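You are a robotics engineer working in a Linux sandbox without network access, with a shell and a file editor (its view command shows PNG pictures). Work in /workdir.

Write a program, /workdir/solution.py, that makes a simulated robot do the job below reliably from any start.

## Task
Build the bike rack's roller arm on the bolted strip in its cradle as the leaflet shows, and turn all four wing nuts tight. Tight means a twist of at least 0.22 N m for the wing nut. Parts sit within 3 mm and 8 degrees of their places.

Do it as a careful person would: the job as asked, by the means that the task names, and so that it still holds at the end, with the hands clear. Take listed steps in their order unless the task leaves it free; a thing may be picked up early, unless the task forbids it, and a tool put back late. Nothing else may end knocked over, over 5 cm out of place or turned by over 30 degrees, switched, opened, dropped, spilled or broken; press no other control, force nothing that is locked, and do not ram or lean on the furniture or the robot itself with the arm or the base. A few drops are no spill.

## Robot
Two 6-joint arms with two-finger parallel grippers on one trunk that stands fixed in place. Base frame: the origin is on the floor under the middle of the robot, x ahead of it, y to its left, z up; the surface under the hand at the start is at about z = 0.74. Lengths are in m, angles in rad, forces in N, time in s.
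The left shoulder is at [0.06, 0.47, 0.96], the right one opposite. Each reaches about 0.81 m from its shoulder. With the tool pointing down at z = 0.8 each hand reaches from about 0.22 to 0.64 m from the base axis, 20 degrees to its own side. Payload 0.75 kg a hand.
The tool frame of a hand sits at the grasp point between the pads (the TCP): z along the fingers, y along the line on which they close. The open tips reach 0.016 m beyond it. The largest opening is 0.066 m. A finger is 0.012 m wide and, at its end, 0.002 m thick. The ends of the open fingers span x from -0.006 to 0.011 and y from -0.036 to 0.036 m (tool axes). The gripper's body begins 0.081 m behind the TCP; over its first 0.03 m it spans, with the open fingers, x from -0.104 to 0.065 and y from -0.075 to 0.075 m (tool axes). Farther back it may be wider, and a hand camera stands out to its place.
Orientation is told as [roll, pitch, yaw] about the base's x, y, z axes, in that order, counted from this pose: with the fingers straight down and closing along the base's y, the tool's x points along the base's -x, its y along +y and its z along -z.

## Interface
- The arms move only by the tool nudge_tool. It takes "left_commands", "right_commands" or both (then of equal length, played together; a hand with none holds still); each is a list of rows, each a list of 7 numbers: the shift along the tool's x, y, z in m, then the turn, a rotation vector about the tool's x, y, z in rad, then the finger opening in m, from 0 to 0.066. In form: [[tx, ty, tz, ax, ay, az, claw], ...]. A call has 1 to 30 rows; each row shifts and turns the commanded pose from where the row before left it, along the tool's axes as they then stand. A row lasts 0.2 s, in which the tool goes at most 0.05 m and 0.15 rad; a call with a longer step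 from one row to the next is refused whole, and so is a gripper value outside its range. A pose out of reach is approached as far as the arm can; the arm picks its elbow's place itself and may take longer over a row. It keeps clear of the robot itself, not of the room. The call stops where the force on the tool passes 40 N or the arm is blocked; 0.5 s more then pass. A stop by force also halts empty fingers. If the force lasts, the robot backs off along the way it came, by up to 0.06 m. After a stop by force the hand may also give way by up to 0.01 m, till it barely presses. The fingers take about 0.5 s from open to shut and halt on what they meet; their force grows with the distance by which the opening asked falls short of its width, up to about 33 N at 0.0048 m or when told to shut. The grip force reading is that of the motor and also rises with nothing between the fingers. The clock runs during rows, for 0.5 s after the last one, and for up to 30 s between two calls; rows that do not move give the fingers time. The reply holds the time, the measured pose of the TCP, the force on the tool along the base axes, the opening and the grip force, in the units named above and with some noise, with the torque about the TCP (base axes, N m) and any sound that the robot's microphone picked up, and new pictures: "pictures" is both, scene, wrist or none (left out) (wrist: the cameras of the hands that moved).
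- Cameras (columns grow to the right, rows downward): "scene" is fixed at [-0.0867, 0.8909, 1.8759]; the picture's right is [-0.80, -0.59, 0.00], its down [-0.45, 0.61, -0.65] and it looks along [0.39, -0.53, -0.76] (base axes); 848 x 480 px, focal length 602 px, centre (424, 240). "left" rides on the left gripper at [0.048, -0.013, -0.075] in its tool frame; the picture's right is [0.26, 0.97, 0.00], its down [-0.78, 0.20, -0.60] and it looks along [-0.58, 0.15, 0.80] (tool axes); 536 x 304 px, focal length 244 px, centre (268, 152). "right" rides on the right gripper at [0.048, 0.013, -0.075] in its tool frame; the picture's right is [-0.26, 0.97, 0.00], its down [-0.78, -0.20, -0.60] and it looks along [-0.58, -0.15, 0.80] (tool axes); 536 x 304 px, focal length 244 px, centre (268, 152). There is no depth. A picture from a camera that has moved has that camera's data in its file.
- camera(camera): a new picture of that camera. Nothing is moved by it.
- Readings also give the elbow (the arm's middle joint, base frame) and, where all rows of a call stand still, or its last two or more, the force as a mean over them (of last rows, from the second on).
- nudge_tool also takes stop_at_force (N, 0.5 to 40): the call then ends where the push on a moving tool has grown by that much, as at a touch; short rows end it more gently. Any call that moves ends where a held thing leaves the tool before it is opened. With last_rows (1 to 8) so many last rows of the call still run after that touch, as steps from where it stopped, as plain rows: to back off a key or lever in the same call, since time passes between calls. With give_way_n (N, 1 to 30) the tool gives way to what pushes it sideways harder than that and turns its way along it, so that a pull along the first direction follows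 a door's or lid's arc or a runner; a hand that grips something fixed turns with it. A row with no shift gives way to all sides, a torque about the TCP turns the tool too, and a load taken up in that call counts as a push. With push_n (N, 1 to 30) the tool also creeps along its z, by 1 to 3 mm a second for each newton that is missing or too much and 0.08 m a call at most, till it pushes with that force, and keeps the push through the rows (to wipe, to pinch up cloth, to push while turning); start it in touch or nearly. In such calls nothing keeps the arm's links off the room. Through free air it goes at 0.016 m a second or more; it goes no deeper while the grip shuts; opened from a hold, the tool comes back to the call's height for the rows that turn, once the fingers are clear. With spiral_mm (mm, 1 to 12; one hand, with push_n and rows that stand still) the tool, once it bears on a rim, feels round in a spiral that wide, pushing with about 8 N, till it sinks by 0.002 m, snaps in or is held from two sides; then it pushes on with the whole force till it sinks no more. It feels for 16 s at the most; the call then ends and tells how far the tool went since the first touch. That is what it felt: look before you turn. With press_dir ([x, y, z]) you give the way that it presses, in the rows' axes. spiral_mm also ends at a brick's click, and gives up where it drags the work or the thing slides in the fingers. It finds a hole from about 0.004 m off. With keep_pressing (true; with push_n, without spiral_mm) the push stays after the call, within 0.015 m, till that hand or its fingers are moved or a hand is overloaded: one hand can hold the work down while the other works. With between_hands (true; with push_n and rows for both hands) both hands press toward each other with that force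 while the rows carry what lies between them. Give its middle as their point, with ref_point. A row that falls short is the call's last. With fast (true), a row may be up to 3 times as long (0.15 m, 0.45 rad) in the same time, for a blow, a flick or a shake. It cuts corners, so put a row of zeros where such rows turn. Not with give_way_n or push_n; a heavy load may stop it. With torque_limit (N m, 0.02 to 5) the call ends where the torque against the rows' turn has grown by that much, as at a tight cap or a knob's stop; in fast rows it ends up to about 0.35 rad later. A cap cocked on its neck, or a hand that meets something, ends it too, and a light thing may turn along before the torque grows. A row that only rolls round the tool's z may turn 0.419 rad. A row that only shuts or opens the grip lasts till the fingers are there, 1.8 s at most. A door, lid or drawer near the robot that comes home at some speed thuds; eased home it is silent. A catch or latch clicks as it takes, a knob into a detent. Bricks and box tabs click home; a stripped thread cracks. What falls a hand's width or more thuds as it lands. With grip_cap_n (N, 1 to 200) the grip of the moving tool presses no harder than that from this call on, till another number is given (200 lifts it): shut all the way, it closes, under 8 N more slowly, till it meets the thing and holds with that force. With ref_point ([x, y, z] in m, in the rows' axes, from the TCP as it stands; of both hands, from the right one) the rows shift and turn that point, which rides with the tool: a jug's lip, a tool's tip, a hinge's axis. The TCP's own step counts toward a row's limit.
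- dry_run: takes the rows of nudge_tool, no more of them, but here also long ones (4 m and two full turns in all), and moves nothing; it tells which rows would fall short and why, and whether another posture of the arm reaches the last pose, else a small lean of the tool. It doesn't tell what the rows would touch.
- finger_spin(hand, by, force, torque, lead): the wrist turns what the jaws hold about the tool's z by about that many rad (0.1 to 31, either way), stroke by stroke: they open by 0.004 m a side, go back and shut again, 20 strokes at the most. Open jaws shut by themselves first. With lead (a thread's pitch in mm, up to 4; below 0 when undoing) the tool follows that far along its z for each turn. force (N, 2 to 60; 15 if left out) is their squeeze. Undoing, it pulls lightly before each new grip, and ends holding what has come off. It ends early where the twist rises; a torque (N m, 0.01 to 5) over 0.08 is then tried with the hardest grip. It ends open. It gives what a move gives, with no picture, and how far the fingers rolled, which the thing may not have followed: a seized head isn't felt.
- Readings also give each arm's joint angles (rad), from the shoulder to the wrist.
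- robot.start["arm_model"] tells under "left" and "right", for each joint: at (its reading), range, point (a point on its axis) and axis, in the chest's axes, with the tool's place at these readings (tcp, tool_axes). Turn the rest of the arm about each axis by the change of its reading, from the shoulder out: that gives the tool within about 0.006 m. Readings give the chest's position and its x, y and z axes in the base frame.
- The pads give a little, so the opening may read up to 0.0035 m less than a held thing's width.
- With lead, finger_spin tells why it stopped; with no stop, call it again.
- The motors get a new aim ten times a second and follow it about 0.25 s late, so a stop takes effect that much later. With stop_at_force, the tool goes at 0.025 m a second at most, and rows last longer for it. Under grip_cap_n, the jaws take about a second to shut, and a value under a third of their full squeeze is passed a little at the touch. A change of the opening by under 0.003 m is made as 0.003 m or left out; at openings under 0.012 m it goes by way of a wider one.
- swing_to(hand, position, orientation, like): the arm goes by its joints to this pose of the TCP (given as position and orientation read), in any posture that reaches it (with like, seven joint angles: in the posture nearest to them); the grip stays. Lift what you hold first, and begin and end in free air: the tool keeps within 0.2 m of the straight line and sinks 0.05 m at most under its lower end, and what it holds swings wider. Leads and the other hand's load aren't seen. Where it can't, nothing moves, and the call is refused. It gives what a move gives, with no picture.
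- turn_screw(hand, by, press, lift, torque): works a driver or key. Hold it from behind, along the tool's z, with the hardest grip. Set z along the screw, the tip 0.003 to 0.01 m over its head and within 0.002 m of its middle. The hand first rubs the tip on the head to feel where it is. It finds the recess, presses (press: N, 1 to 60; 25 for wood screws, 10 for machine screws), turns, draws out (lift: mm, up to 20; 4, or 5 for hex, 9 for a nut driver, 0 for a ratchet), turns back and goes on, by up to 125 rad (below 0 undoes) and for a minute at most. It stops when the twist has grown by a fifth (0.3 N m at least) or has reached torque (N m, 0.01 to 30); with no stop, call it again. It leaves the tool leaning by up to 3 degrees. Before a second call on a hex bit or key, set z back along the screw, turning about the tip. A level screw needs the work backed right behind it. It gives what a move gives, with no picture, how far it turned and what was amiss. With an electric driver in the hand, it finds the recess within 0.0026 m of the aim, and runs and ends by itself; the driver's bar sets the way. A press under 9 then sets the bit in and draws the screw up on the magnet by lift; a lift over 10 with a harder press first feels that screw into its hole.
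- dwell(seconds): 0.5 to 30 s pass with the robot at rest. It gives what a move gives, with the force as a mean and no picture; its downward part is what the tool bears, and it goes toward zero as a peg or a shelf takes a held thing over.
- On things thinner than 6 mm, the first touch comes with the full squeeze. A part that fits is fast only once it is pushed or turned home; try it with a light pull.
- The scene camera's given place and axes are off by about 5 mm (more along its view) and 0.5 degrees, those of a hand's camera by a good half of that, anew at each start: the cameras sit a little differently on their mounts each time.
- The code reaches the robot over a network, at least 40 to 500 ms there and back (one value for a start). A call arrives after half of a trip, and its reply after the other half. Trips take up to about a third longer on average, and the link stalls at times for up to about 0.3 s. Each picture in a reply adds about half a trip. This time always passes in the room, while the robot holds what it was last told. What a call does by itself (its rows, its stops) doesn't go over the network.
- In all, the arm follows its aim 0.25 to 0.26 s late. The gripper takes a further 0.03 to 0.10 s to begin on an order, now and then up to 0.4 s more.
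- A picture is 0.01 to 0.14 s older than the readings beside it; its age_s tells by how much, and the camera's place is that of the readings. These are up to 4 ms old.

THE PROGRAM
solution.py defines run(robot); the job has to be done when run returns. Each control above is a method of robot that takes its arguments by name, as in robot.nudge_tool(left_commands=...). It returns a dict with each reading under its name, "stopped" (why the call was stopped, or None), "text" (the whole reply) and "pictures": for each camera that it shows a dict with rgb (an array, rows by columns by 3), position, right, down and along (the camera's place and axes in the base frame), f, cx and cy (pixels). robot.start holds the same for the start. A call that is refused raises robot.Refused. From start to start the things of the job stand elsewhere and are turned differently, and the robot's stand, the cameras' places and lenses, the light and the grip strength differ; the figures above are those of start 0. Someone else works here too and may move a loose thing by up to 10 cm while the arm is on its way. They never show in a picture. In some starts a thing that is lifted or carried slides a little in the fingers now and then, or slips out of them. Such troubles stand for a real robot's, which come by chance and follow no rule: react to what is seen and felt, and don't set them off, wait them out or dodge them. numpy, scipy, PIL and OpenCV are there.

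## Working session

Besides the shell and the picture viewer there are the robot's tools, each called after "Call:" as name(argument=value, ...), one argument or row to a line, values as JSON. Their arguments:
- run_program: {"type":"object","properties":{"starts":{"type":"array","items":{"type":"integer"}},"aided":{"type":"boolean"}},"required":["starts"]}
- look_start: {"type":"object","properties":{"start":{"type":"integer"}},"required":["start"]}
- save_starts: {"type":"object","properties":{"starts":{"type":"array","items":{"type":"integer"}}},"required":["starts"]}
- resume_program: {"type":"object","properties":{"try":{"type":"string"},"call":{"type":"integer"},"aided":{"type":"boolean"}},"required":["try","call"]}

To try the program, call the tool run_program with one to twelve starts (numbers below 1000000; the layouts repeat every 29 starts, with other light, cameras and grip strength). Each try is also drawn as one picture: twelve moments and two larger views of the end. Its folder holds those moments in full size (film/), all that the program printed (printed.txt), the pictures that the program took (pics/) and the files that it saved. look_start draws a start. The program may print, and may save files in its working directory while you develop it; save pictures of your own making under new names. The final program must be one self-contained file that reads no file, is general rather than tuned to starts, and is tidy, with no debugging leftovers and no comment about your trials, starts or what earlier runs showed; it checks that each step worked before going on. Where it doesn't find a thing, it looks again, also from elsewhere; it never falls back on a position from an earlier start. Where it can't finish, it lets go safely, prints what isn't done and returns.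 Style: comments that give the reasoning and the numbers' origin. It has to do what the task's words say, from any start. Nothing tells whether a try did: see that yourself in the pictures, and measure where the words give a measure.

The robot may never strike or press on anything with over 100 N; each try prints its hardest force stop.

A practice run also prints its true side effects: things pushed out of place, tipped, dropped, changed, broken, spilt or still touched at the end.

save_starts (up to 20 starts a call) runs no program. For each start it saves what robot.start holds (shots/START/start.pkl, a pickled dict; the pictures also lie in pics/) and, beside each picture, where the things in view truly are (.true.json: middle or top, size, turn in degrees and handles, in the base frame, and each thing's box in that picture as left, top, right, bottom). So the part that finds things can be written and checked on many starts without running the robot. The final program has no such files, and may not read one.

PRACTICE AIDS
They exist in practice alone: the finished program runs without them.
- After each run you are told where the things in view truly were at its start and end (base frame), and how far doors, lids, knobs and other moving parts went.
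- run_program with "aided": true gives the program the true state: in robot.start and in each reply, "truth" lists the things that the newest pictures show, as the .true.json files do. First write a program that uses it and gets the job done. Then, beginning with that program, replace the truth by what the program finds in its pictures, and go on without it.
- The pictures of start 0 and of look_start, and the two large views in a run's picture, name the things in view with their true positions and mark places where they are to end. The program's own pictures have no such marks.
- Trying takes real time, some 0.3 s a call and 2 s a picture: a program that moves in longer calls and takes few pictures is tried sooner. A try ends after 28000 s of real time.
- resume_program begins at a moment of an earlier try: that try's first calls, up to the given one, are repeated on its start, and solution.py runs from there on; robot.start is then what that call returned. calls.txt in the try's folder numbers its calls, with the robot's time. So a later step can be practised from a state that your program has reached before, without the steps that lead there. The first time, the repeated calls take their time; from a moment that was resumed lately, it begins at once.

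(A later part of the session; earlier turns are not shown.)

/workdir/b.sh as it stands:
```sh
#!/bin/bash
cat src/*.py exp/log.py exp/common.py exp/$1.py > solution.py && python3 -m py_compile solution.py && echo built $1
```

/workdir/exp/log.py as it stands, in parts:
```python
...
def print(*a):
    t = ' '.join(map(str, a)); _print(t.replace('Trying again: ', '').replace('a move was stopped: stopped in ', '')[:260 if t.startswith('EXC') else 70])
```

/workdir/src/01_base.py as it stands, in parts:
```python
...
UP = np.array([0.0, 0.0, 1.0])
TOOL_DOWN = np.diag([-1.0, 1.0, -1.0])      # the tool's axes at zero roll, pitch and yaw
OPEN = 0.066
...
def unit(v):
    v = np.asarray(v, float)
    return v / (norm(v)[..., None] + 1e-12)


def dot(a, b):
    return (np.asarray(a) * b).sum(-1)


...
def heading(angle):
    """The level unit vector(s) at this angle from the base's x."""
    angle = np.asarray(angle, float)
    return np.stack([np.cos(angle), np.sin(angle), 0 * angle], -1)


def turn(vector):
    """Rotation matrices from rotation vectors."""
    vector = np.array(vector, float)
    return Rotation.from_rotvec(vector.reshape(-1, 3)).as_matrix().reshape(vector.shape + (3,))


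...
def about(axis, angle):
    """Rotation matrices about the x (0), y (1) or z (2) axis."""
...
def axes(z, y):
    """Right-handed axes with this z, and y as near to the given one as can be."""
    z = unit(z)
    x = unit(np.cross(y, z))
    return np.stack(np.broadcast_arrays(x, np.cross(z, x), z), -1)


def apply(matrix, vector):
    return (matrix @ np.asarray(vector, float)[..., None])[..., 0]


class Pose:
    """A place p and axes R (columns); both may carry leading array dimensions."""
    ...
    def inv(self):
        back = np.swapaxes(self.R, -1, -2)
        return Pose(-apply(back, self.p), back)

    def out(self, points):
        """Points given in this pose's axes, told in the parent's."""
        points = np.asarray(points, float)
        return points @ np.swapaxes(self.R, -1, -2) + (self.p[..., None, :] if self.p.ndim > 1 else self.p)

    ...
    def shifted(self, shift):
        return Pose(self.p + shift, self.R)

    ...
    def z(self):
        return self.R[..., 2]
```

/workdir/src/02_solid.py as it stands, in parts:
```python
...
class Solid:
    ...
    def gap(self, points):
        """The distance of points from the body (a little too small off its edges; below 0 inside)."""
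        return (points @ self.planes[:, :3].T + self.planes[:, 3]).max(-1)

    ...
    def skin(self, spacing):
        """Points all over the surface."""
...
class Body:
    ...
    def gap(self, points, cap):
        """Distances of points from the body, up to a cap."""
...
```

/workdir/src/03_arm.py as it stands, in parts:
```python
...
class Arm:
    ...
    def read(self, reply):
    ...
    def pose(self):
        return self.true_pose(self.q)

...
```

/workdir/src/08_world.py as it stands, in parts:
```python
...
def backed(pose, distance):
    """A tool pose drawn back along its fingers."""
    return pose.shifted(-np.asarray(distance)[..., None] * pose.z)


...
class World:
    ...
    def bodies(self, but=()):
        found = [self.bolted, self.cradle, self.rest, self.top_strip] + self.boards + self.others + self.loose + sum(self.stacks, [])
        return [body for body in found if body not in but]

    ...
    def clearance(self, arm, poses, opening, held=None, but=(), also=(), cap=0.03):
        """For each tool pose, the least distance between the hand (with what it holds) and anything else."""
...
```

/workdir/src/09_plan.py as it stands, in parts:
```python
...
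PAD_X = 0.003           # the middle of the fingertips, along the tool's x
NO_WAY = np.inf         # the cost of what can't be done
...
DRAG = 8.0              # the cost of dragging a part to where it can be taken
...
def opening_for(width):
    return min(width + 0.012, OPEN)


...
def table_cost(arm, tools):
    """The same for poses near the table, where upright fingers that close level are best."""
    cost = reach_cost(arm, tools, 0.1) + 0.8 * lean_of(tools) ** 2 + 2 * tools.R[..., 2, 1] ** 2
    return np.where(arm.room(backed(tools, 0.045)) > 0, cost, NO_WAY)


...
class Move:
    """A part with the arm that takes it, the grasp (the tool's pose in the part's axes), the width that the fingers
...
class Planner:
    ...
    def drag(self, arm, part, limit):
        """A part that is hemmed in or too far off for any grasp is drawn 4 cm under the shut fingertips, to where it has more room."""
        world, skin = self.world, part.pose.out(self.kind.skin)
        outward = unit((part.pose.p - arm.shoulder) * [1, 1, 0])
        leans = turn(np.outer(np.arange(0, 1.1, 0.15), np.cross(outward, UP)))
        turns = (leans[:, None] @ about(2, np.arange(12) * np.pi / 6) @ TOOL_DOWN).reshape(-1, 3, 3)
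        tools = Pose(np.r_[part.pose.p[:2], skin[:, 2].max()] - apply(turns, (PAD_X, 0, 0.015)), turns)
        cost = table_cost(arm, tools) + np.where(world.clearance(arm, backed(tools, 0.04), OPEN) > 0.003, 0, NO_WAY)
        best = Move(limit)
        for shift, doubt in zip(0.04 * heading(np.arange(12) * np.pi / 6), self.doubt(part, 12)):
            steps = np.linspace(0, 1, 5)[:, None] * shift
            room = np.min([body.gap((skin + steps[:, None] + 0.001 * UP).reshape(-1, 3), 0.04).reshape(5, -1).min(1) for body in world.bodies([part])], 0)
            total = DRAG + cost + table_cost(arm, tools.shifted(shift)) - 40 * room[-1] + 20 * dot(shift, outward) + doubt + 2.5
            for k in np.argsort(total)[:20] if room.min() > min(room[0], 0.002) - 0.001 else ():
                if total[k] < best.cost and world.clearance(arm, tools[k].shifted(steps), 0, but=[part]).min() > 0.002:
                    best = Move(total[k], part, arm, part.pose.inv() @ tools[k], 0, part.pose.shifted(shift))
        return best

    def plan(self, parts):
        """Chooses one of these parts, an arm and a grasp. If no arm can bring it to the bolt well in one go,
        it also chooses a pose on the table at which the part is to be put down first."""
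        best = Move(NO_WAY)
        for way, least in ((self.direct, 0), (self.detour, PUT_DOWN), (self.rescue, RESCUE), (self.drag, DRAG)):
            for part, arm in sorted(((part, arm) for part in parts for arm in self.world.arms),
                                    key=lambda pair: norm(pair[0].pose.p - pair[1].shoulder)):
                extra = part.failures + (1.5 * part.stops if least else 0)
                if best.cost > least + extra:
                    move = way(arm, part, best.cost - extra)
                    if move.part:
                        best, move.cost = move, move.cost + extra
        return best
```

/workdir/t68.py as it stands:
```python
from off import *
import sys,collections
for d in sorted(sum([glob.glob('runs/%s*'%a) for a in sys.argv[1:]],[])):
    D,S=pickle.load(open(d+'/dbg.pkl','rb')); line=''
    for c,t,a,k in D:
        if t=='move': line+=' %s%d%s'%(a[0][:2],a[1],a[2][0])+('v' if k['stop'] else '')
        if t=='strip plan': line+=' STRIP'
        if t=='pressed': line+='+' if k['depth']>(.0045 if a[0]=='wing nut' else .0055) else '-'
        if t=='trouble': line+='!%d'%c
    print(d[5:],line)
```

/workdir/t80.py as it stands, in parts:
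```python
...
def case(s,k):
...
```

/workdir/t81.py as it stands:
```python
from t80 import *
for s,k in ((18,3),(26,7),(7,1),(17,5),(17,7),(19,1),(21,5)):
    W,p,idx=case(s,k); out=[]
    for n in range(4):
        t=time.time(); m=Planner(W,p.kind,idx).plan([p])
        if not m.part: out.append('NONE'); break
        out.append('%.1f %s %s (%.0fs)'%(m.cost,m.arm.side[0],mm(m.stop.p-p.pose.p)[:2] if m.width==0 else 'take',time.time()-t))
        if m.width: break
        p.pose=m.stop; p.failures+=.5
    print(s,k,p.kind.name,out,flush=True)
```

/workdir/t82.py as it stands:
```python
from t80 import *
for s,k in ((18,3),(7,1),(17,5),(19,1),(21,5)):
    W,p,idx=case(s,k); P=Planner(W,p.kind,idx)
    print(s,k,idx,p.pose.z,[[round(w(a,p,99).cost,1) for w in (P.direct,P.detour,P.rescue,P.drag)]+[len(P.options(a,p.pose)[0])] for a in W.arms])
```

```bash
cd /workdir; cat > t83.py <<'E'
from t80 import *
for s,k in ((18,3),(19,1)):
    world,part,idx=case(s,k); arm=world.arms[0]; skin=part.pose.out(part.kind.skin)
    outward = unit((part.pose.p - arm.shoulder) * [1, 1, 0])
    leans = turn(np.outer(np.arange(0, 1.1, 0.15), np.cross(outward, UP)))
    turns = (leans[:, None] @ about(2, np.arange(12) * np.pi / 6) @ TOOL_DOWN).reshape(-1, 3, 3)
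    tools = Pose(np.r_[part.pose.p[:2], skin[:, 2].max()] - apply(turns, (PAD_X, 0, 0.015)), turns)
    print(tools.z[::12].round(2), outward, skin[:,2].max())
    print(table_cost(arm, tools).reshape(-1,12).min(1), world.clearance(arm, backed(tools, 0.04), OPEN).reshape(-1,12).max(1),world.clearance(arm, tools, 0,but=[part]).reshape(-1,12).max(1))
    shift=-.04*outward; steps = np.linspace(0, 1, 5)[:, None] * shift
    print(np.min([body.gap((skin + steps[:, None] + 0.001 * UP).reshape(-1, 3), 0.04).reshape(5, -1).min(1) for body in world.bodies([part])], 0))
E
python3 t83.py
```

```text
[[ 0.    0.   -1.  ]
 [ 0.15 -0.02 -0.99]
 [ 0.29 -0.04 -0.96]
 [ 0.43 -0.06 -0.9 ]
 [ 0.56 -0.08 -0.83]
 [ 0.67 -0.1  -0.73]
 [ 0.78 -0.11 -0.62]
 [ 0.86 -0.12 -0.5 ]] [ 0.99   -0.1412 -0.    ] 0.75795032600496
[0.     0.0189 0.0755 0.6691    inf    inf    inf    inf] [ 0.0031 -0.0041 -0.0078 -0.0094 -0.0108 -0.0091 -0.0081 -0.0078] [-0.008  -0.012  -0.0139 -0.0176 -0.0181 -0.0201 -0.0193 -0.0192]
[ 0.0095 -0.0003 -0.0099 -0.01   -0.01  ]
[[ 0.    0.   -1.  ]
 [ 0.14  0.06 -0.99]
 [ 0.27  0.12 -0.96]
 [ 0.4   0.18 -0.9 ]
 [ 0.52  0.23 -0.83]
 [ 0.62  0.28 -0.73]
 [ 0.72  0.32 -0.62]
 [ 0.79  0.35 -0.5 ]] [ 0.9147  0.4041 -0.    ] 0.74
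[0.     0.0185 0.6585    inf    inf    inf    inf    inf] [0.023  0.023  0.023  0.023  0.0226 0.0188 0.0144 0.0008] [-0.001  -0.0015 -0.0019 -0.0023 -0.0027 -0.003  -0.0051 -0.0147]
[0.04   0.04   0.0391 0.035  0.0309]
```

```bash
cd /workdir; python3 - <<'E'
p='src/09_plan.py'
s=open(p).read()
a=s.index("        world, skin = self.world, part.pose.out(self.kind.skin)\n        outward"); b=s.index('    def plan(self, parts)')
s=s[:a]+'''        world, corners, ways = self.world, part.pose.out(self.kind.shape.corners), heading(np.arange(12) * np.pi / 6)
        leans = turn(np.vstack([0 * UP] + [lean * ways for lean in (0.2, 0.4, 0.6, 0.8, 1.0)]))
        turns = (leans[:, None] @ axes(-UP, ways)).reshape(-1, 3, 3)
        tools = Pose(np.r_[part.pose.p[:2], corners[:, 2].max()] - apply(turns, (PAD_X, 0, 0.015)), turns)
        tools = tools[table_cost(arm, tools) < NO_WAY]
        best = Move(limit)
        if len(tools.p):
            tools = tools[np.minimum(world.clearance(arm, backed(tools, 0.04), opening_for(0)), world.clearance(arm, tools, 0, but=[part])) > 0.002]
        for way, doubt in zip(ways, self.doubt(part, len(ways))) if len(tools.p) else ():
            steps = np.linspace(0, 0.04, 5)[:, None] * way
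            room = np.array([min(body.gap(corners + step + 0.001 * UP, 0.04).min() for body in world.bodies([part])) for step in steps])
            # Ways that end with more room and nearer to the shoulder cost less.
            cost = (DRAG + table_cost(arm, tools) + table_cost(arm, tools.shifted(steps[-1])) + doubt
                    + 40 * (0.04 - room[-1]) + 1 + dot(way, unit(part.pose.p - arm.shoulder)))
            for k in np.argsort(cost)[:20] if room.min() > min(room[0], 0.002) - 0.001 else ():
                if cost[k] < best.cost and world.clearance(arm, tools[k].shifted(steps), 0, but=[part]).min() > 0.002:
                    best = Move(cost[k], part, arm, part.pose.inv() @ tools[k], 0, part.pose.shifted(steps[-1]))
        return best

'''+s[b:]
open(p,'w').write(s)
E
./b.sh full; python3 t82.py; python3 t81.py; grep -n "def skin" -A10 src/02_solid.py
```

```text
built full
18 3 2 [0.8873 0.4612 0.    ] [[99, 99, 99, np.float64(10.3), 4], [99, 99, 99, 99, 0]]
7 1 3 [0. 0. 1.] [[99, np.float64(2.7), 99, np.float64(8.7), 307], [99, 99, 99, 99, 0]]
17 5 3 [0. 0. 1.] [[99, 99, 99, 99, 0], [np.float64(0.7), np.float64(2.6), 99, np.float64(8.2), 302]]
19 1 3 [0. 0. 1.] [[99, np.float64(2.8), 99, np.float64(8.2), 313], [99, 99, 99, 99, 0]]
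21 5 3 [0. 0. 1.] [[99, np.float64(2.8), 99, np.float64(8.4), 307], [99, 99, 99, 99, 0]]
18 3 wing nut ['10.3 l [ 0. 40.] (8s)', '5.1 l take (3s)']
26 7 long spacer ['8.5 l [-40.   0.] (1s)', '8.7 l [-40.   0.] (1s)', '1.9 l take (1s)']
7 1 washer ['2.7 l take (2s)']
17 5 washer ['0.7 r take (0s)']
17 7 long spacer ['8.7 l [-34.6 -20. ] (1s)', '8.8 l [-34.6 -20. ] (1s)', '2.1 l take (0s)']
19 1 washer ['2.8 l take (4s)']
21 5 washer ['2.8 l take (4s)']
35:    def skin(self, spacing):
36-        """Points all over the surface."""
37-        low, high = self.corners.min(0), self.corners.max(0)
38-        grid = np.stack(np.meshgrid(*[np.linspace(a, b, int((b - a) / spacing) + 2) for a, b in zip(low, high)]), -1).reshape(-1, 3)
39-        depth = grid @ self.planes[:, :3].T + self.planes[:, 3]
40-        on_faces = grid - depth.max(1, keepdims=True) * self.planes[depth.argmax(1), :3]
41-        on_faces = on_faces[(np.abs(depth.max(1)) < spacing / 2) & (self.gap(on_faces) < 1e-5)]
42-        points = np.vstack([self.corners, self.along_edges(spacing)[0], on_faces])
43-        return points[np.unique(np.round(points / (0.7 * spacing)), axis=0, return_index=True)[1]]
44-
45-
```

Call:
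run_program(
  starts=[20,21,22,23,24,25,26,27,28],
  aided=true,
)

```text
start 20: the program ran to its end; ended at 2245 s after 1355 calls; force stops 0; side effects: none; picture: runs/031_start20/film.png
truly, at the start (base frame, m): top strip middle [0.573, 0.129, 0.768], turned -92.0 degrees; rack roller middle [0.388, 0.418, 0.77], turned 95.0 degrees; nylon washer middle [0.41, 0.487, 0.759], turned -90.0 degrees; nylon washer middle [0.41, 0.553, 0.759], turned -90.0 degrees; short spacer middle [0.343, 0.338, 0.754], turned 87.0 degrees; rack roller middle [0.574, -0.276, 0.779], turned -80.0 degrees; nylon washer middle [0.41, -0.227, 0.759], turned -90.0 degrees; nylon washer middle [0.41, -0.293, 0.759], turned -90.0 degrees; short spacer middle [0.486, -0.187, 0.76], turned -91.0 degrees; rope pulley middle [0.569, -0.192, 0.755], turned 48.0 degrees; long spacer middle [0.468, 0.534, 0.784], turned 83.0 degrees; wing nut middle [0.335, 0.528, 0.757], turned 5.0 degrees; wing nut middle [0.292, 0.526, 0.748], turned -88.0 degrees; wing nut middle [0.317, -0.251, 0.757], turned 42.0 degrees; wing nut middle [0.473, -0.314, 0.757], turned -75.0 degrees; bolted strip middle [0.47, 0.13, 0.823], turned -90.0 degrees
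truly, at the end (base frame, m): top strip middle [0.471, 0.131, 0.861], turned -90.0 degrees; rack roller middle [0.472, 0.371, 0.818], turned 94.0 degrees; wing nut middle [0.471, 0.373, 0.88], turned -125.0 degrees; wing nut middle [0.47, 0.131, 0.88], turned 53.0 degrees; wing nut middle [0.469, -0.11, 0.88], turned 89.0 degrees; left peg board middle [0.445, 0.52, 0.751], turned -90.0 degrees; right peg board middle [0.444, -0.26, 0.752], turned -90.0 degrees
the wing nut has slipped out of the left hand.
The roller arm is built and its four wing nuts are tight.

start 21: the program ran to its end; ended at 2625 s after 1522 calls; force stops 0; side effects: none; picture: runs/031_start21/film.png
truly, at the start (base frame, m): top strip middle [0.63, 0.099, 0.768], turned -90.0 degrees; rack roller middle [0.599, 0.406, 0.77], turned -30.0 degrees; nylon washer middle [0.46, 0.487, 0.759], turned -90.0 degrees; nylon washer middle [0.46, 0.553, 0.759], turned -90.0 degrees; short spacer middle [0.414, 0.402, 0.754], turned 109.0 degrees; rack roller middle [0.615, -0.246, 0.779], turned 102.0 degrees; nylon washer middle [0.469, -0.249, 0.759], turned -81.0 degrees; nylon washer middle [0.48, -0.314, 0.759], turned -81.0 degrees; short spacer middle [0.344, -0.211, 0.754], turned -56.0 degrees; rope pulley middle [0.607, -0.328, 0.755], turned -133.0 degrees; long spacer middle [0.368, 0.49, 0.784], turned -12.0 degrees; wing nut middle [0.536, 0.556, 0.757], turned -77.0 degrees; wing nut middle [0.344, 0.555, 0.748], turned -174.0 degrees; wing nut middle [0.416, -0.246, 0.757], turned 157.0 degrees; wing nut middle [0.392, -0.327, 0.757], turned 89.0 degrees; bolted strip middle [0.52, 0.13, 0.823], turned -90.0 degrees
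truly, at the end (base frame, m): top strip middle [0.521, 0.127, 0.861], turned -91.0 degrees; rack roller middle [0.522, 0.369, 0.818], turned -31.0 degrees; short spacer middle [0.521, 0.057, 0.797], turned -113.0 degrees; rack roller middle [0.519, -0.113, 0.818], turned 109.0 degrees; short spacer middle [0.52, 0.058, 0.839], turned 50.0 degrees; rope pulley middle [0.52, 0.058, 0.818], turned -7.0 degrees; long spacer middle [0.521, 0.127, 0.818], turned 179.0 degrees; wing nut middle [0.523, 0.369, 0.88], turned -125.0 degrees; wing nut middle [0.521, 0.128, 0.88], turned 58.0 degrees; wing nut middle [0.519, -0.114, 0.88], turned -22.0 degrees; wing nut middle [0.52, 0.058, 0.88], turned 26.0 degrees; left peg board middle [0.496, 0.52, 0.751], turned -90.0 degrees
the fingers closed to 0.0103 m on a wing nut.
the fingers closed to 0.0310 m on a wing nut.
row 3 (right hand): the held thing left the tool; the commanded pose i
the wing nut has slipped out of the right hand.
the fingers closed to 0.0101 m on a wing nut.
The roller arm is built and its four wing nuts are tight.

start 22: the program ran to its end; ended at 2636 s after 1610 calls; force stops 0; side effects: none; picture: runs/031_start22/film.png
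truly, at the start (base frame, m): top strip middle [0.575, 0.102, 0.768], turned -91.0 degrees; rack roller middle [0.511, 0.412, 0.779], turned -29.0 degrees; nylon washer middle [0.41, 0.437, 0.759], turned -90.0 degrees; nylon washer middle [0.41, 0.503, 0.759], turned -90.0 degrees; short spacer middle [0.381, 0.341, 0.754], turned -10.0 degrees; rack roller middle [0.55, -0.277, 0.779], turned -90.0 degrees; nylon washer middle [0.41, -0.277, 0.759], turned -90.0 degrees; nylon washer middle [0.41, -0.343, 0.759], turned -90.0 degrees; short spacer middle [0.347, -0.232, 0.759], turned 18.0 degrees; rope pulley middle [0.537, -0.353, 0.756], turned 55.0 degrees; long spacer middle [0.554, 0.532, 0.784], turned 22.0 degrees; wing nut middle [0.353, 0.464, 0.757], turned 147.0 degrees; wing nut middle [0.33, 0.544, 0.748], turned 107.0 degrees; wing nut middle [0.336, -0.392, 0.748], turned -101.0 degrees; wing nut middle [0.598, -0.268, 0.748], turned 71.0 degrees; bolted strip middle [0.47, 0.08, 0.823], turned -90.0 degrees
truly, at the end (base frame, m): top strip middle [0.467, 0.082, 0.861], turned -90.0 degrees; rack roller middle [0.471, 0.324, 0.818], turned -29.0 degrees; short spacer middle [0.468, 0.012, 0.839], turned -142.0 degrees; rack roller middle [0.466, -0.16, 0.818], turned -92.0 degrees; short spacer middle [0.468, 0.011, 0.797], turned -39.0 degrees; rope pulley middle [0.468, 0.012, 0.818], turned 168.0 degrees; long spacer middle [0.467, 0.082, 0.818], turned 21.0 degrees; wing nut middle [0.47, 0.323, 0.88], turned -110.0 degrees; wing nut middle [0.467, 0.011, 0.88], turned -78.0 degrees; wing nut middle [0.468, 0.081, 0.88], turned 162.0 degrees; left peg board middle [0.449, 0.468, 0.751], turned -90.0 degrees; right peg board middle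 [0.447, -0.312, 0.752], turned -90.0 degrees
row 3 (left hand): the held thing left the tool; the commanded pose is
row 2 (right hand): the held thing left the tool; the commanded pose i
The roller arm is built and its four wing nuts are tight.

start 23: the program ran to its end; ended at 2473 s after 1450 calls; force stops 0; side effects: none; picture: runs/031_start23/film.png
truly, at the start (base frame, m): top strip middle [0.627, -0.061, 0.768], turned -87.0 degrees; rack roller middle [0.629, 0.276, 0.779], turned -157.0 degrees; nylon washer middle [0.468, 0.275, 0.759], turned -88.0 degrees; nylon washer middle [0.466, 0.341, 0.759], turned -88.0 degrees; short spacer middle [0.538, 0.278, 0.763], turned -88.0 degrees; rack roller middle [0.576, -0.355, 0.757], turned -178.0 degrees; nylon washer middle [0.458, -0.43, 0.759], turned -90.0 degrees; nylon washer middle [0.457, -0.496, 0.759], turned -90.0 degrees; short spacer middle [0.528, -0.43, 0.763], turned -90.0 degrees; rope pulley middle [0.612, -0.512, 0.756], turned 53.0 degrees; long spacer middle [0.606, 0.346, 0.784], turned -88.0 degrees; wing nut middle [0.385, 0.322, 0.757], turned 65.0 degrees; wing nut middle [0.518, 0.341, 0.757], turned -54.0 degrees; wing nut middle [0.414, -0.425, 0.757], turned -171.0 degrees; wing nut middle [0.367, -0.489, 0.757], turned -79.0 degrees; bolted strip middle [0.52, -0.07, 0.823], turned -90.0 degrees
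truly, at the end (base frame, m): top strip middle [0.518, -0.071, 0.861], turned -90.0 degrees; rack roller middle [0.52, 0.17, 0.818], turned -106.0 degrees; short spacer middle [0.519, -0.141, 0.839], turned -157.0 degrees; rack roller middle [0.52, -0.312, 0.818], turned -157.0 degrees; short spacer middle [0.519, -0.141, 0.797], turned 68.0 degrees; rope pulley middle [0.519, -0.141, 0.818], turned 116.0 degrees; long spacer middle [0.518, -0.072, 0.818], turned -67.0 degrees; wing nut middle [0.519, -0.141, 0.88], turned 61.0 degrees; wing nut middle [0.52, 0.171, 0.88], turned 27.0 degrees; wing nut middle [0.52, -0.071, 0.88], turned 68.0 degrees; wing nut middle [0.519, -0.312, 0.88], turned -13.0 degrees; right peg board middle [0.494, -0.463, 0.752], turned -90.0 degrees; left peg board middle [0.494, 0.304, 0.751], turned -85.0 degrees
the fingers closed to 0.0101 m on a wing nut.
row 1 (left hand): the held thing left the tool; the commanded pose is
The roller arm is built and its four wing nuts are tight.

start 24: the program ran to its end; ended at 3118 s after 1563 calls; force stops 0; side effects: none; picture: runs/031_start24/film.png
truly, at the start (base frame, m): top strip middle [0.525, 0.113, 0.768], turned -91.0 degrees; rack roller middle [0.311, 0.384, 0.77], turned 26.0 degrees; nylon washer middle [0.352, 0.482, 0.759], turned -90.0 degrees; nylon washer middle [0.352, 0.548, 0.759], turned -90.0 degrees; short spacer middle [0.534, 0.468, 0.761], turned 50.0 degrees; rack roller middle [0.514, -0.31, 0.779], turned -173.0 degrees; nylon washer middle [0.388, -0.226, 0.759], turned -92.0 degrees; nylon washer middle [0.386, -0.292, 0.759], turned -92.0 degrees; short spacer middle [0.334, -0.241, 0.763], turned 152.0 degrees; rope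 pulley middle [0.445, -0.251, 0.76], turned 58.0 degrees; long spacer middle [0.443, 0.64, 0.758], turned 174.0 degrees; wing nut middle [0.25, 0.48, 0.757], turned 52.0 degrees; wing nut middle [0.243, 0.547, 0.75], turned 69.0 degrees; wing nut middle [0.342, -0.18, 0.748], turned -100.0 degrees; wing nut middle [0.342, -0.33, 0.748], turned -132.0 degrees; left peg board middle [0.387, 0.515, 0.751], turned -90.0 degrees
truly, at the end (base frame, m): top strip middle [0.418, 0.134, 0.861], turned -90.0 degrees; rack roller middle [0.418, 0.375, 0.818], turned 16.0 degrees; rack roller middle [0.418, -0.109, 0.818], turned -165.0 degrees; rope pulley middle [0.418, 0.063, 0.818], turned -92.0 degrees; long spacer middle [0.418, 0.133, 0.818], turned -67.0 degrees; wing nut middle [0.418, 0.375, 0.88], turned -124.0 degrees; wing nut middle [0.417, -0.108, 0.88], turned -89.0 degrees; wing nut middle [0.418, 0.134, 0.88], turned 53.0 degrees; wing nut middle [0.417, 0.064, 0.88], turned 61.0 degrees; left peg board middle [0.388, 0.513, 0.751], turned -90.0 degrees; right peg board middle [0.422, -0.26, 0.752], turned -92.0 degrees
row 3 (right hand): the held thing left the tool; the commanded pose i
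row 1 (left hand): the held thing left the tool; the commanded pose is
The roller arm is built and its four wing nuts are tight.

start 25: the program ran to its end; ended at 2555 s after 1441 calls; force stops 0; side effects: none; picture: runs/031_start25/film.png
truly, at the start (base frame, m): top strip middle [0.629, 0.069, 0.768], turned -89.0 degrees; rack roller middle [0.598, 0.389, 0.779], turned -88.0 degrees; nylon washer middle [0.458, 0.384, 0.759], turned -88.0 degrees; nylon washer middle [0.456, 0.45, 0.759], turned -88.0 degrees; short spacer middle [0.528, 0.386, 0.763], turned -88.0 degrees; rack roller middle [0.6, -0.327, 0.779], turned -90.0 degrees; nylon washer middle [0.46, -0.327, 0.759], turned -90.0 degrees; nylon washer middle [0.46, -0.393, 0.759], turned -90.0 degrees; short spacer middle [0.506, -0.431, 0.76], turned 14.0 degrees; rope pulley middle [0.581, -0.41, 0.756], turned -146.0 degrees; long spacer middle [0.6, 0.482, 0.784], turned 68.0 degrees; wing nut middle [0.518, 0.485, 0.75], turned -16.0 degrees; wing nut middle [0.338, 0.465, 0.748], turned -24.0 degrees; wing nut middle [0.501, -0.319, 0.757], turned -70.0 degrees; wing nut middle [0.38, -0.432, 0.75], turned 20.0 degrees; bolted strip middle [0.52, 0.03, 0.823], turned -90.0 degrees
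truly, at the end (base frame, m): top strip middle [0.521, 0.027, 0.861], turned -90.0 degrees; rack roller middle [0.523, 0.269, 0.818], turned -93.0 degrees; short spacer middle [0.521, -0.041, 0.839], turned -90.0 degrees; rack roller middle [0.519, -0.212, 0.818], turned -91.0 degrees; short spacer middle [0.521, -0.041, 0.797], turned 126.0 degrees; rope pulley middle [0.52, -0.042, 0.818], turned -173.0 degrees; long spacer middle [0.521, 0.028, 0.818], turned -90.0 degrees; wing nut middle [0.522, 0.27, 0.88], turned -124.0 degrees; wing nut middle [0.521, 0.028, 0.88], turned 2.0 degrees; wing nut middle [0.519, -0.213, 0.88], turned 89.0 degrees; wing nut middle [0.52, -0.042, 0.88], turned 27.0 degrees; left peg board middle [0.491, 0.418, 0.751], turned -88.0 degrees; right peg board middle [0.497, -0.36, 0.752], turned -90.0 degrees
The roller arm is built and its four wing nuts are tight.

start 26: the program ran to its end; ended at 2669 s after 1586 calls; force stops 0; side effects: none; picture: runs/031_start26/film.png
truly, at the start (base frame, m): top strip middle [0.624, 0.076, 0.768], turned -88.0 degrees; rack roller middle [0.432, 0.291, 0.77], turned -79.0 degrees; nylon washer middle [0.428, 0.426, 0.759], turned -92.0 degrees; nylon washer middle [0.431, 0.492, 0.759], turned -92.0 degrees; short spacer middle [0.517, 0.407, 0.763], turned 9.0 degrees; rack roller middle [0.658, -0.27, 0.758], turned -94.0 degrees; nylon washer middle [0.442, -0.276, 0.759], turned -91.0 degrees; nylon washer middle [0.441, -0.342, 0.759], turned -91.0 degrees; short spacer middle [0.607, -0.235, 0.759], turned -116.0 degrees; rope pulley middle [0.586, -0.389, 0.753], turned -45.0 degrees; long spacer middle [0.605, 0.575, 0.758], turned -180.0 degrees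; wing nut middle [0.497, 0.452, 0.757], turned -4.0 degrees; wing nut middle [0.356, 0.534, 0.748], turned 85.0 degrees; wing nut middle [0.367, -0.23, 0.747], turned 150.0 degrees; wing nut middle [0.363, -0.362, 0.757], turned 62.0 degrees; bolted strip middle [0.52, 0.08, 0.823], turned -90.0 degrees
truly, at the end (base frame, m): top strip middle [0.521, 0.078, 0.861], turned -90.0 degrees; rack roller middle [0.522, 0.318, 0.818], turned -79.0 degrees; short spacer middle [0.522, 0.007, 0.839], turned 92.0 degrees; short spacer middle [0.521, 0.008, 0.797], turned 179.0 degrees; rope pulley middle [0.521, 0.007, 0.818], turned 68.0 degrees; long spacer middle [0.522, 0.077, 0.818], turned 161.0 degrees; wing nut middle [0.521, 0.319, 0.88], turned 51.0 degrees; wing nut middle [0.521, 0.007, 0.88], turned -50.0 degrees; wing nut middle [0.521, 0.077, 0.88], turned 59.0 degrees; left peg board middle [0.465, 0.459, 0.751], turned -92.0 degrees; right peg board middle [0.476, -0.31, 0.752], turned -91.0 degrees
the top strip has slipped out of the left hand.
row 4 (right hand): the held thing left the tool; the commanded pose i
the wing nut has slipped out of the left hand.
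The roller arm is built and its four wing nuts are tight.

start 27: the program ran to its end; ended at 1367 s after 815 calls; force stops 0; side effects: none; picture: runs/031_start27/film.png
truly, at the start (base frame, m): top strip middle [0.523, 0.116, 0.768], turned -88.0 degrees; rack roller middle [0.327, 0.338, 0.77], turned -56.0 degrees; nylon washer middle [0.36, 0.437, 0.759], turned -90.0 degrees; nylon washer middle [0.36, 0.503, 0.759], turned -90.0 degrees; short spacer middle [0.422, 0.41, 0.763], turned 150.0 degrees; rack roller middle [0.521, -0.297, 0.779], turned -179.0 degrees; nylon washer middle [0.36, -0.277, 0.759], turned -90.0 degrees; nylon washer middle [0.36, -0.343, 0.759], turned -90.0 degrees; short spacer middle [0.439, -0.238, 0.76], turned 99.0 degrees; long spacer middle [0.285, 0.41, 0.784], turned -46.0 degrees; wing nut middle [0.425, 0.519, 0.757], turned -4.0 degrees; wing nut middle [0.254, 0.53, 0.757], turned -96.0 degrees; wing nut middle [0.461, -0.294, 0.757], turned 167.0 degrees; wing nut middle [0.471, -0.341, 0.757], turned 12.0 degrees; bolted strip middle [0.42, 0.08, 0.823], turned -90.0 degrees; arm cradle middle [0.42, 0.08, 0.76], turned -90.0 degrees
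truly, at the end (base frame, m): top strip middle [0.419, 0.081, 0.862], turned -90.0 degrees; rack roller middle [0.419, 0.321, 0.818], turned -54.0 degrees; short spacer middle [0.418, 0.011, 0.797], turned 159.0 degrees; rack roller middle [0.42, -0.16, 0.818], turned -175.0 degrees; short spacer middle [0.421, 0.011, 0.839], turned 22.0 degrees; rope pulley middle [0.419, 0.011, 0.818], turned 35.0 degrees; long spacer middle [0.419, 0.08, 0.818], turned -67.0 degrees; wing nut middle [0.428, 0.519, 0.757], turned -4.0 degrees; wing nut middle [0.254, 0.527, 0.756], turned -96.0 degrees; wing nut middle [0.42, -0.134, 0.881], turned -100.0 degrees; wing nut middle [0.419, 0.323, 0.879], turned 79.0 degrees; right peg board middle [0.396, -0.31, 0.752], turned -90.0 degrees; left peg board middle [0.395, 0.47, 0.751], turned -90.0 degrees
row 3 (right hand): the held thing left the tool; the commanded pose i
the wing nut has slipped out of the right hand.
the wing nut is not to be seen on its bolt.
the wing nut is not to be seen on its bolt.
the wing nut is not to be seen on its bolt.
the wing nut is not to be seen on its bolt.
Giving up: the wing nut on bolt 4 could not be tightened. Not done: wi

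start 28: the program ran to its end; ended at 2502 s after 1436 calls; force stops 0; side effects: none; picture: runs/031_start28/film.png
truly, at the start (base frame, m): top strip middle [0.63, -0.07, 0.768], turned -90.0 degrees; rack roller middle [0.522, 0.268, 0.779], turned -85.0 degrees; nylon washer middle [0.461, 0.292, 0.759], turned -88.0 degrees; nylon washer middle [0.459, 0.358, 0.759], turned -88.0 degrees; short spacer middle [0.401, 0.197, 0.754], turned -129.0 degrees; rack roller middle [0.633, -0.452, 0.779], turned 38.0 degrees; nylon washer middle [0.472, -0.429, 0.759], turned -90.0 degrees; nylon washer middle [0.472, -0.495, 0.759], turned -90.0 degrees; short spacer middle [0.539, -0.462, 0.763], turned -17.0 degrees; rope pulley middle [0.58, -0.54, 0.753], turned 171.0 degrees; long spacer middle [0.574, 0.361, 0.784], turned 138.0 degrees; wing nut middle [0.36, 0.344, 0.757], turned -61.0 degrees; wing nut middle [0.512, 0.371, 0.757], turned -179.0 degrees; wing nut middle [0.42, -0.441, 0.757], turned -149.0 degrees; wing nut middle [0.356, -0.409, 0.748], turned -124.0 degrees; bolted strip middle [0.52, -0.07, 0.823], turned -90.0 degrees
truly, at the end (base frame, m): top strip middle [0.521, -0.07, 0.861], turned -90.0 degrees; rack roller middle [0.521, 0.171, 0.818], turned -82.0 degrees; short spacer middle [0.52, -0.139, 0.839], turned 158.0 degrees; rack roller middle [0.519, -0.312, 0.818], turned 39.0 degrees; short spacer middle [0.52, -0.139, 0.797], turned -22.0 degrees; rope pulley middle [0.52, -0.139, 0.818], turned -127.0 degrees; long spacer middle [0.521, -0.069, 0.818], turned 176.0 degrees; wing nut middle [0.52, -0.069, 0.88], turned -152.0 degrees; wing nut middle [0.521, 0.172, 0.88], turned 47.0 degrees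; wing nut middle [0.52, -0.311, 0.88], turned -36.0 degrees; wing nut middle [0.52, -0.139, 0.88], turned 90.0 degrees; left peg board middle [0.495, 0.327, 0.751], turned -88.0 degrees; right peg board middle [0.51, -0.463, 0.752], turned -90.0 degrees
The roller arm is built and its four wing nuts are tight.
```

```bash
cd /workdir; python3 t68.py 031; python3 t79.py 031; python3 d.py 031_start27 all 690 815 | cut -c1-210 | head -90
```

```text
031_start20  wa0l+ wa3r+ sh2l+ ro0l+ ro3r+ pu2r-+ wa0l+ wa3r-+ sh2r+ lo1l+ STRIP+ wi0l!490 wi0l+ wi3r wi3rv wi3r+ wi1rv wi1l-+ wi2lv wi2l-+
031_start21  wa0l+ wa3r+ sh2l sh2l+ ro0l+ ro3r+ pu2r+ wa0l-+ wa3r+ sh2r+ lo1l+ STRIP+ wi0lv wi0l+ wi3rv!689 wi3rv!702 wi3rv wi3rv!731 wi3r!758 wi3rv wi3r+ wi1lv wi1lv wi1l-+ wi2rv wi2rv!1255 wi2rv wi2rv wi2l+
031_start22  wa0l+ wa3r+ sh2r+ ro0l+ ro3r+ pu2r+ wa0l+ wa3r--+ sh2l+ lo1l+ STRIP+ wi0lv!479 wi0l+ wi3rv wi3lv wi3rv wi3rv!734 wi3lv wi3r+ wi1rv wi1rv wi1l----+ wi2lv wi2l--+
031_start23  wa0l+ wa3r+ sh2r+ ro0l+ ro3r+ pu2r+ wa0l+ wa3r+ sh2lv sh2r+ lo1l-+ STRIP+ wi0l+ wi3r wi3lv!714 wi3rv wi3r+ wi1lv wi1lv!967 wi1rv wi1r+ wi2lv wi2lv wi2r+
031_start24  wa0l+ wa3r+ sh2l+ ro0l+ ro3r+ pu2r+ wa0l+ wa3r+ sh2r+ lo1l+ STRIP+ wi0lv wi0l+ wi3lv wi3r-+ wi1rv wi1rv wi1rv wi1rv wi1rv!1013 wi1l!1067 wi1l+ wi2lv wi2lv wi2lv wi2l+
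031_start25  wa0l+ wa3r-+ sh2r+ ro0l+ ro3r+ pu2r+ wa0l+ wa3r+ sh2l+ lo1l+ STRIP-+ wi0l+ wi3rv wi3rv wi3r wi3r+ wi1lv wi1lv wi1l+ wi2rv wi2rv wi2r+
031_start26  wa0l+ wa3r+ sh2r+ ro0l+ ro3r+ pu2r+ wa0l+ wa3r+ sh2l+ lo1l+ STRIP!443 STRIP+ wi0lv wi0l wi0l+ wi3r!778 wi3r--+ wi1rv wi1l-+--++ wi2lv wi2lv wi2l!1298 wi2lv wi2l-+
031_start27  wa0l+ wa3r+--+ sh2l+ ro0l+ ro3r+ pu2r+ wa0l+ wa3r+ sh2r+ lo1l+ STRIP+ wi0rv!493 wi0rv wi0l+ wi3lv wi3rv wi3r!753!768!780!792!804
031_start28  wa0l+ wa3r+ sh2r+ ro0l+ ro3r+ pu2r+ wa0l+ wa3r+ sh2lv sh2r+ lo1l-+ STRIP+ wi0l wi0l+ wi3r wi3r+ wi1lv wi1lv wi1r+ wi2rv wi2rv wi2r--+
031_start20 []
031_start21 [(138, 'short spacer', [0.404, 0.392, 0.754], [0.353, 0.345, 0.754], [('short spacer', 133)])]
031_start22 []
031_start23 []
031_start24 []
031_start25 [(426, 'top strip', [0.629, 0.069, 0.768], [0.623, 0.043, 0.77], [('long spacer', 377)])]
031_start26 []
031_start27 []
031_start28 [(348, 'short spacer', [0.401, 0.197, 0.754], [0.364, 0.151, 0.754], [('short spacer', 343)])]
691 nut 0 1 share=0.57 score=0.74 now=[-0.3 -0.0 -0.0][0 0 5] height=[0.7]
693 nut 0 2 share=0.52 score=0.72 now=[0.1 0.1 0.7][-0 0 0] height=[1.1]
695 astride off=[-0.3 0.0 -0.2] spin=-1.09
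699 stroke spin=-1.10 2.31 torque=-0.12 stopped=stopped in row 12 (l
699 pull spin=231.33 torque=0.12 width=[21.5] drift=0.00
700 pull spin=233.63 torque=0.65 width=[21.8] drift=0.00
702 move wing nut 3 left cost=1.85 at=[0.425 0.518 0.756]t97 stop=[0.255 -0.069 0.753]t14 tool=[0.424 0.510 0.767]t143
708 arrived off=[0.1 1.6 -0.1]
709 recognise wing nut scores=0.51 0.50 shares=0.57 0.60 now=[1.7 -0.6 -0.5][-4 14 -3] [1.7 -2.1 0.2][-6 16 -2]
709 move wing nut 3 right cost=2.22 at=[0.454 -0.295 0.757]t90 stop=[0.255 -0.069 0.753]t14 tool=[0.456 -0.286 0.765]t157
711 arrived off=[-0.6 0.5 -0.3]
714 arrived off=[0.0 0.6 0.5]
715 recognise wing nut scores=0.81 0.78 shares=0.81 0.81 now=[-0.2 1.3 -0.3][-0 -0 -0] [-0.1 1.1 -0.0][-4 1 -0]
722 at grasp off=[-0.2 -2.3 -0.4] tool=[0.455 -0.284 0.765]t157
723 closed width=[38.0] expected=[39.0]
729 arrived off=[-2.4 -0.4 -0.3]
730 held wing nut share=0.83 count=55 now=[1.1 -0.2 -0.4][5 -2 1]
738 recognise wing nut scores=0.52 0.48 shares=0.72 0.71 now=[1.2 -0.6 -0.4][0 1 -8] [0.8 0.2 -0.9][-0 0 -8]
738 move wing nut 3 right cost=0.59 at=[0.258 -0.072 0.751]t0 stop=None tool=[0.258 -0.073 0.763]t150
741 arrived off=[0.2 -1.6 -0.1]
742 recognise wing nut scores=0.53 0.49 shares=0.72 0.71 now=[-0.8 0.2 0.1][0 -0 -3] [-1.3 1.2 -0.9][-0 0 -2]
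747 at grasp off=[-0.4 -1.2 -0.0] tool=[0.257 -0.072 0.763]t150
748 closed width=[36.6] expected=[39.0]
753 trouble the wing nut has slipped out of the right hand
758 arrived off=[1.1 -0.6 -0.2]
761 arrived off=[-0.7 0.3 0.5]
762 bolt 3 score=0.65 share=0.69 count=143 now=[-0.1 -0.1 -0.9][-0 0 0]
762 nut 3 1 share=0.27 score=0.49 now=[1.6 3.2 1.3][1 0 0] height=[7.3]
762 nut 3 1 share=0.32 score=0.52 now=[0.6 1.3 0.2][0 -7 19] height=[6.4]
762 nut 3 1 share=0.34 score=0.55 now=[-1.8 0.6 2.0][2 -8 14] height=[8.2]
762 bolt 3 score=0.63 share=0.64 count=160 now=[0.1 2.0 -0.6][0 0 0]
762 nut 3 1 share=0.28 score=0.44 now=[-1.2 -0.1 -0.6][1 -6 -14] height=[5.8]
762 nut 3 1 share=0.35 score=0.52 now=[-0.3 1.7 0.7][-5 4 166] height=[7.1]
762 nut 3 1 share=0.37 score=0.53 now=[0.0 1.9 -0.7][-6 4 166] height=[5.7]
764 arrived off=[0.6 -0.2 0.4]
766 nut 3 1 share=0.28 score=0.42 now=[-0.3 -1.3 0.0][2 -9 17] height=[7.1]
766 nut 3 1 share=0.28 score=0.42 now=[-0.5 -0.8 -0.0][-4 -7 17] height=[7.0]
766 nut 3 1 share=0.32 score=0.36 now=[-11.9 -1.5 -0.2][-1 -13 163] height=[6.8]
768 nut 3 2 share=0.28 score=0.40 now=[-0.4 -0.3 0.2][-8 -11 6] height=[7.8]
768 nut 3 2 share=0.25 score=0.36 now=[2.9 1.8 0.8][5 1 47] height=[8.1]
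768 nut 3 2 share=0.28 score=0.36 now=[-11.8 1.0 -0.7][-6 3 138] height=[6.5]
768 trouble the wing nut is not to be seen on its bolt
770 arrived off=[-0.7 -0.5 -0.9]
773 arrived off=[0.3 -1.1 -0.2]
774 bolt 3 score=0.66 share=0.71 count=145 now=[-0.1 0.2 -0.9][-0 0 0]
774 nut 3 1 share=0.27 score=0.51 now=[1.2 0.6 1.6][2 -2 1] height=[7.7]
774 nut 3 1 share=0.35 score=0.57 now=[-0.6 3.1 -0.4][1 -2 21] height=[5.7]
774 nut 3 1 share=0.34 score=0.55 now=[-3.6 2.8 3.1][5 -3 17] height=[9.2]
776 arrived off=[-0.2 0.6 0.1]
778 nut 3 1 share=0.33 score=0.46 now=[0.9 2.2 -0.0][-1 -1 -1] height=[6.8]
778 nut 3 1 share=0.32 score=0.46 now=[1.1 2.0 -0.0][-4 3 179] height=[6.8]
778 nut 3 1 share=0.35 score=0.47 now=[-0.8 -0.6 -0.0][-2 -10 -5] height=[6.9]
780 nut 3 2 share=0.28 score=0.39 now=[-0.0 -0.1 -1.6][2 -2 -2] height=[5.6]
780 nut 3 2 share=0.25 score=0.34 now=[2.0 0.7 0.5][1 -12 1] height=[7.9]
780 nut 3 2 share=0.26 score=0.34 now=[-2.2 1.8 2.2][-4 -9 2] height=[9.5]
780 trouble the wing nut is not to be seen on its bolt
782 arrived off=[-0.6 -0.6 1.3]
785 arrived off=[-0.4 -0.3 -0.6]
786 bolt 3 score=0.64 share=0.72 count=143 now=[-0.2 1.3 -0.9][-0 0 0]
786 nut 3 1 share=0.26 score=0.51 now=[1.3 0.8 1.5][-3 0 -1] height=[7.6]
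786 nut 3 1 share=0.33 score=0.55 now=[-0.1 2.4 -0.6][5 -3 23] height=[5.5]
786 nut 3 1 share=0.36 score=0.57 now=[-3.2 -0.9 0.2][-26 -2 172] height=[6.8]
788 arrived off=[-1.2 -0.3 0.1]
790 nut 3 1 share=0.28 score=0.44 now=[-0.0 1.4 -0.0][0 -1 -5] height=[6.8]
790 nut 3 1 share=0.31 score=0.44 now=[0.4 1.8 -0.0][-2 -1 177] height=[6.8]
790 nut 3 1 share=0.32 score=0.46 now=[-1.1 -1.4 -0.0][-22 -2 158] height=[7.2]
792 nut 3 2 share=0.26 score=0.35 now=[2.0 1.4 0.3][1 -12 -5] height=[7.7]
792 nut 3 2 share=0.26 score=0.40 now=[-0.2 0.6 -1.8][-6 5 167] height=[5.4]
792 nut 3 2 share=0.25 score=0.34 now=[3.6 2.5 -0.7][1 -12 2] height=[6.6]
792 trouble the wing nut is not to be seen on its bolt
794 arrived off=[-0.2 -0.0 0.5]
797 arrived off=[1.1 -1.9 -0.4]
798 bolt 3 score=0.68 share=0.71 count=145 now=[0.1 0.3 -0.9][-0 0 0]
798 nut 3 1 share=0.28 score=0.53 now=[1.2 2.0 1.4][-4 -1 -2] height=[7.5]
798 nut 3 1 share=0.32 score=0.55 now=[0.9 1.6 0.4][2 -9 22] height=[6.6]
798 nut 3 1 share=0.37 score=0.60 now=[-3.6 0.6 2.6][3 -15 2] height=[9.1]
800 arrived off=[-0.6 -0.5 0.1]
802 nut 3 1 share=0.32 score=0.45 now=[1.9 0.5 -0.0][1 -13 -0] height=[6.9]
802 nut 3 1 share=0.39 score=0.57 now=[2.0 1.7 -0.0][18 -5 -179] height=[6.8]
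802 nut 3 1 share=0.36 score=0.39 now=[12.6 0.6 -0.6][10 -1 67] height=[6.2]
804 nut 3 2 share=0.28 score=0.39 now=[1.7 -0.2 -1.3][2 -9 5] height=[5.7]
804 nut 3 2 share=0.35 score=0.47 now=[0.3 -0.1 -0.9][-3 -12 1] height=[6.3]
804 nut 3 2 share=0.34 score=0.45 now=[0.0 0.3 0.6][-1 -12 2] height=[7.7]
804 trouble the wing nut is not to be seen on its bolt
806 arrived off=[-0.6 0.0 -0.1]
809 arrived off=[1.0 -1.8 -0.4]
810 bolt 3 score=0.67 share=0.71 count=146 now=[-0.1 0.1 -0.9][-0 0 0]
810 nut 3 1 share=0.31 score=0.54 now=[0.2 0.9 0.1][-1 -5 18] height=[6.2]
810 nut 3 1 share=0.32 score=0.53 now=[0.9 1.7 0.3][2 -8 22] height=[6.5]
810 nut 3 1 share=0.36 score=0.57 now=[-4.2 0.3 1.6][12 -12 6] height=[8.2]
```

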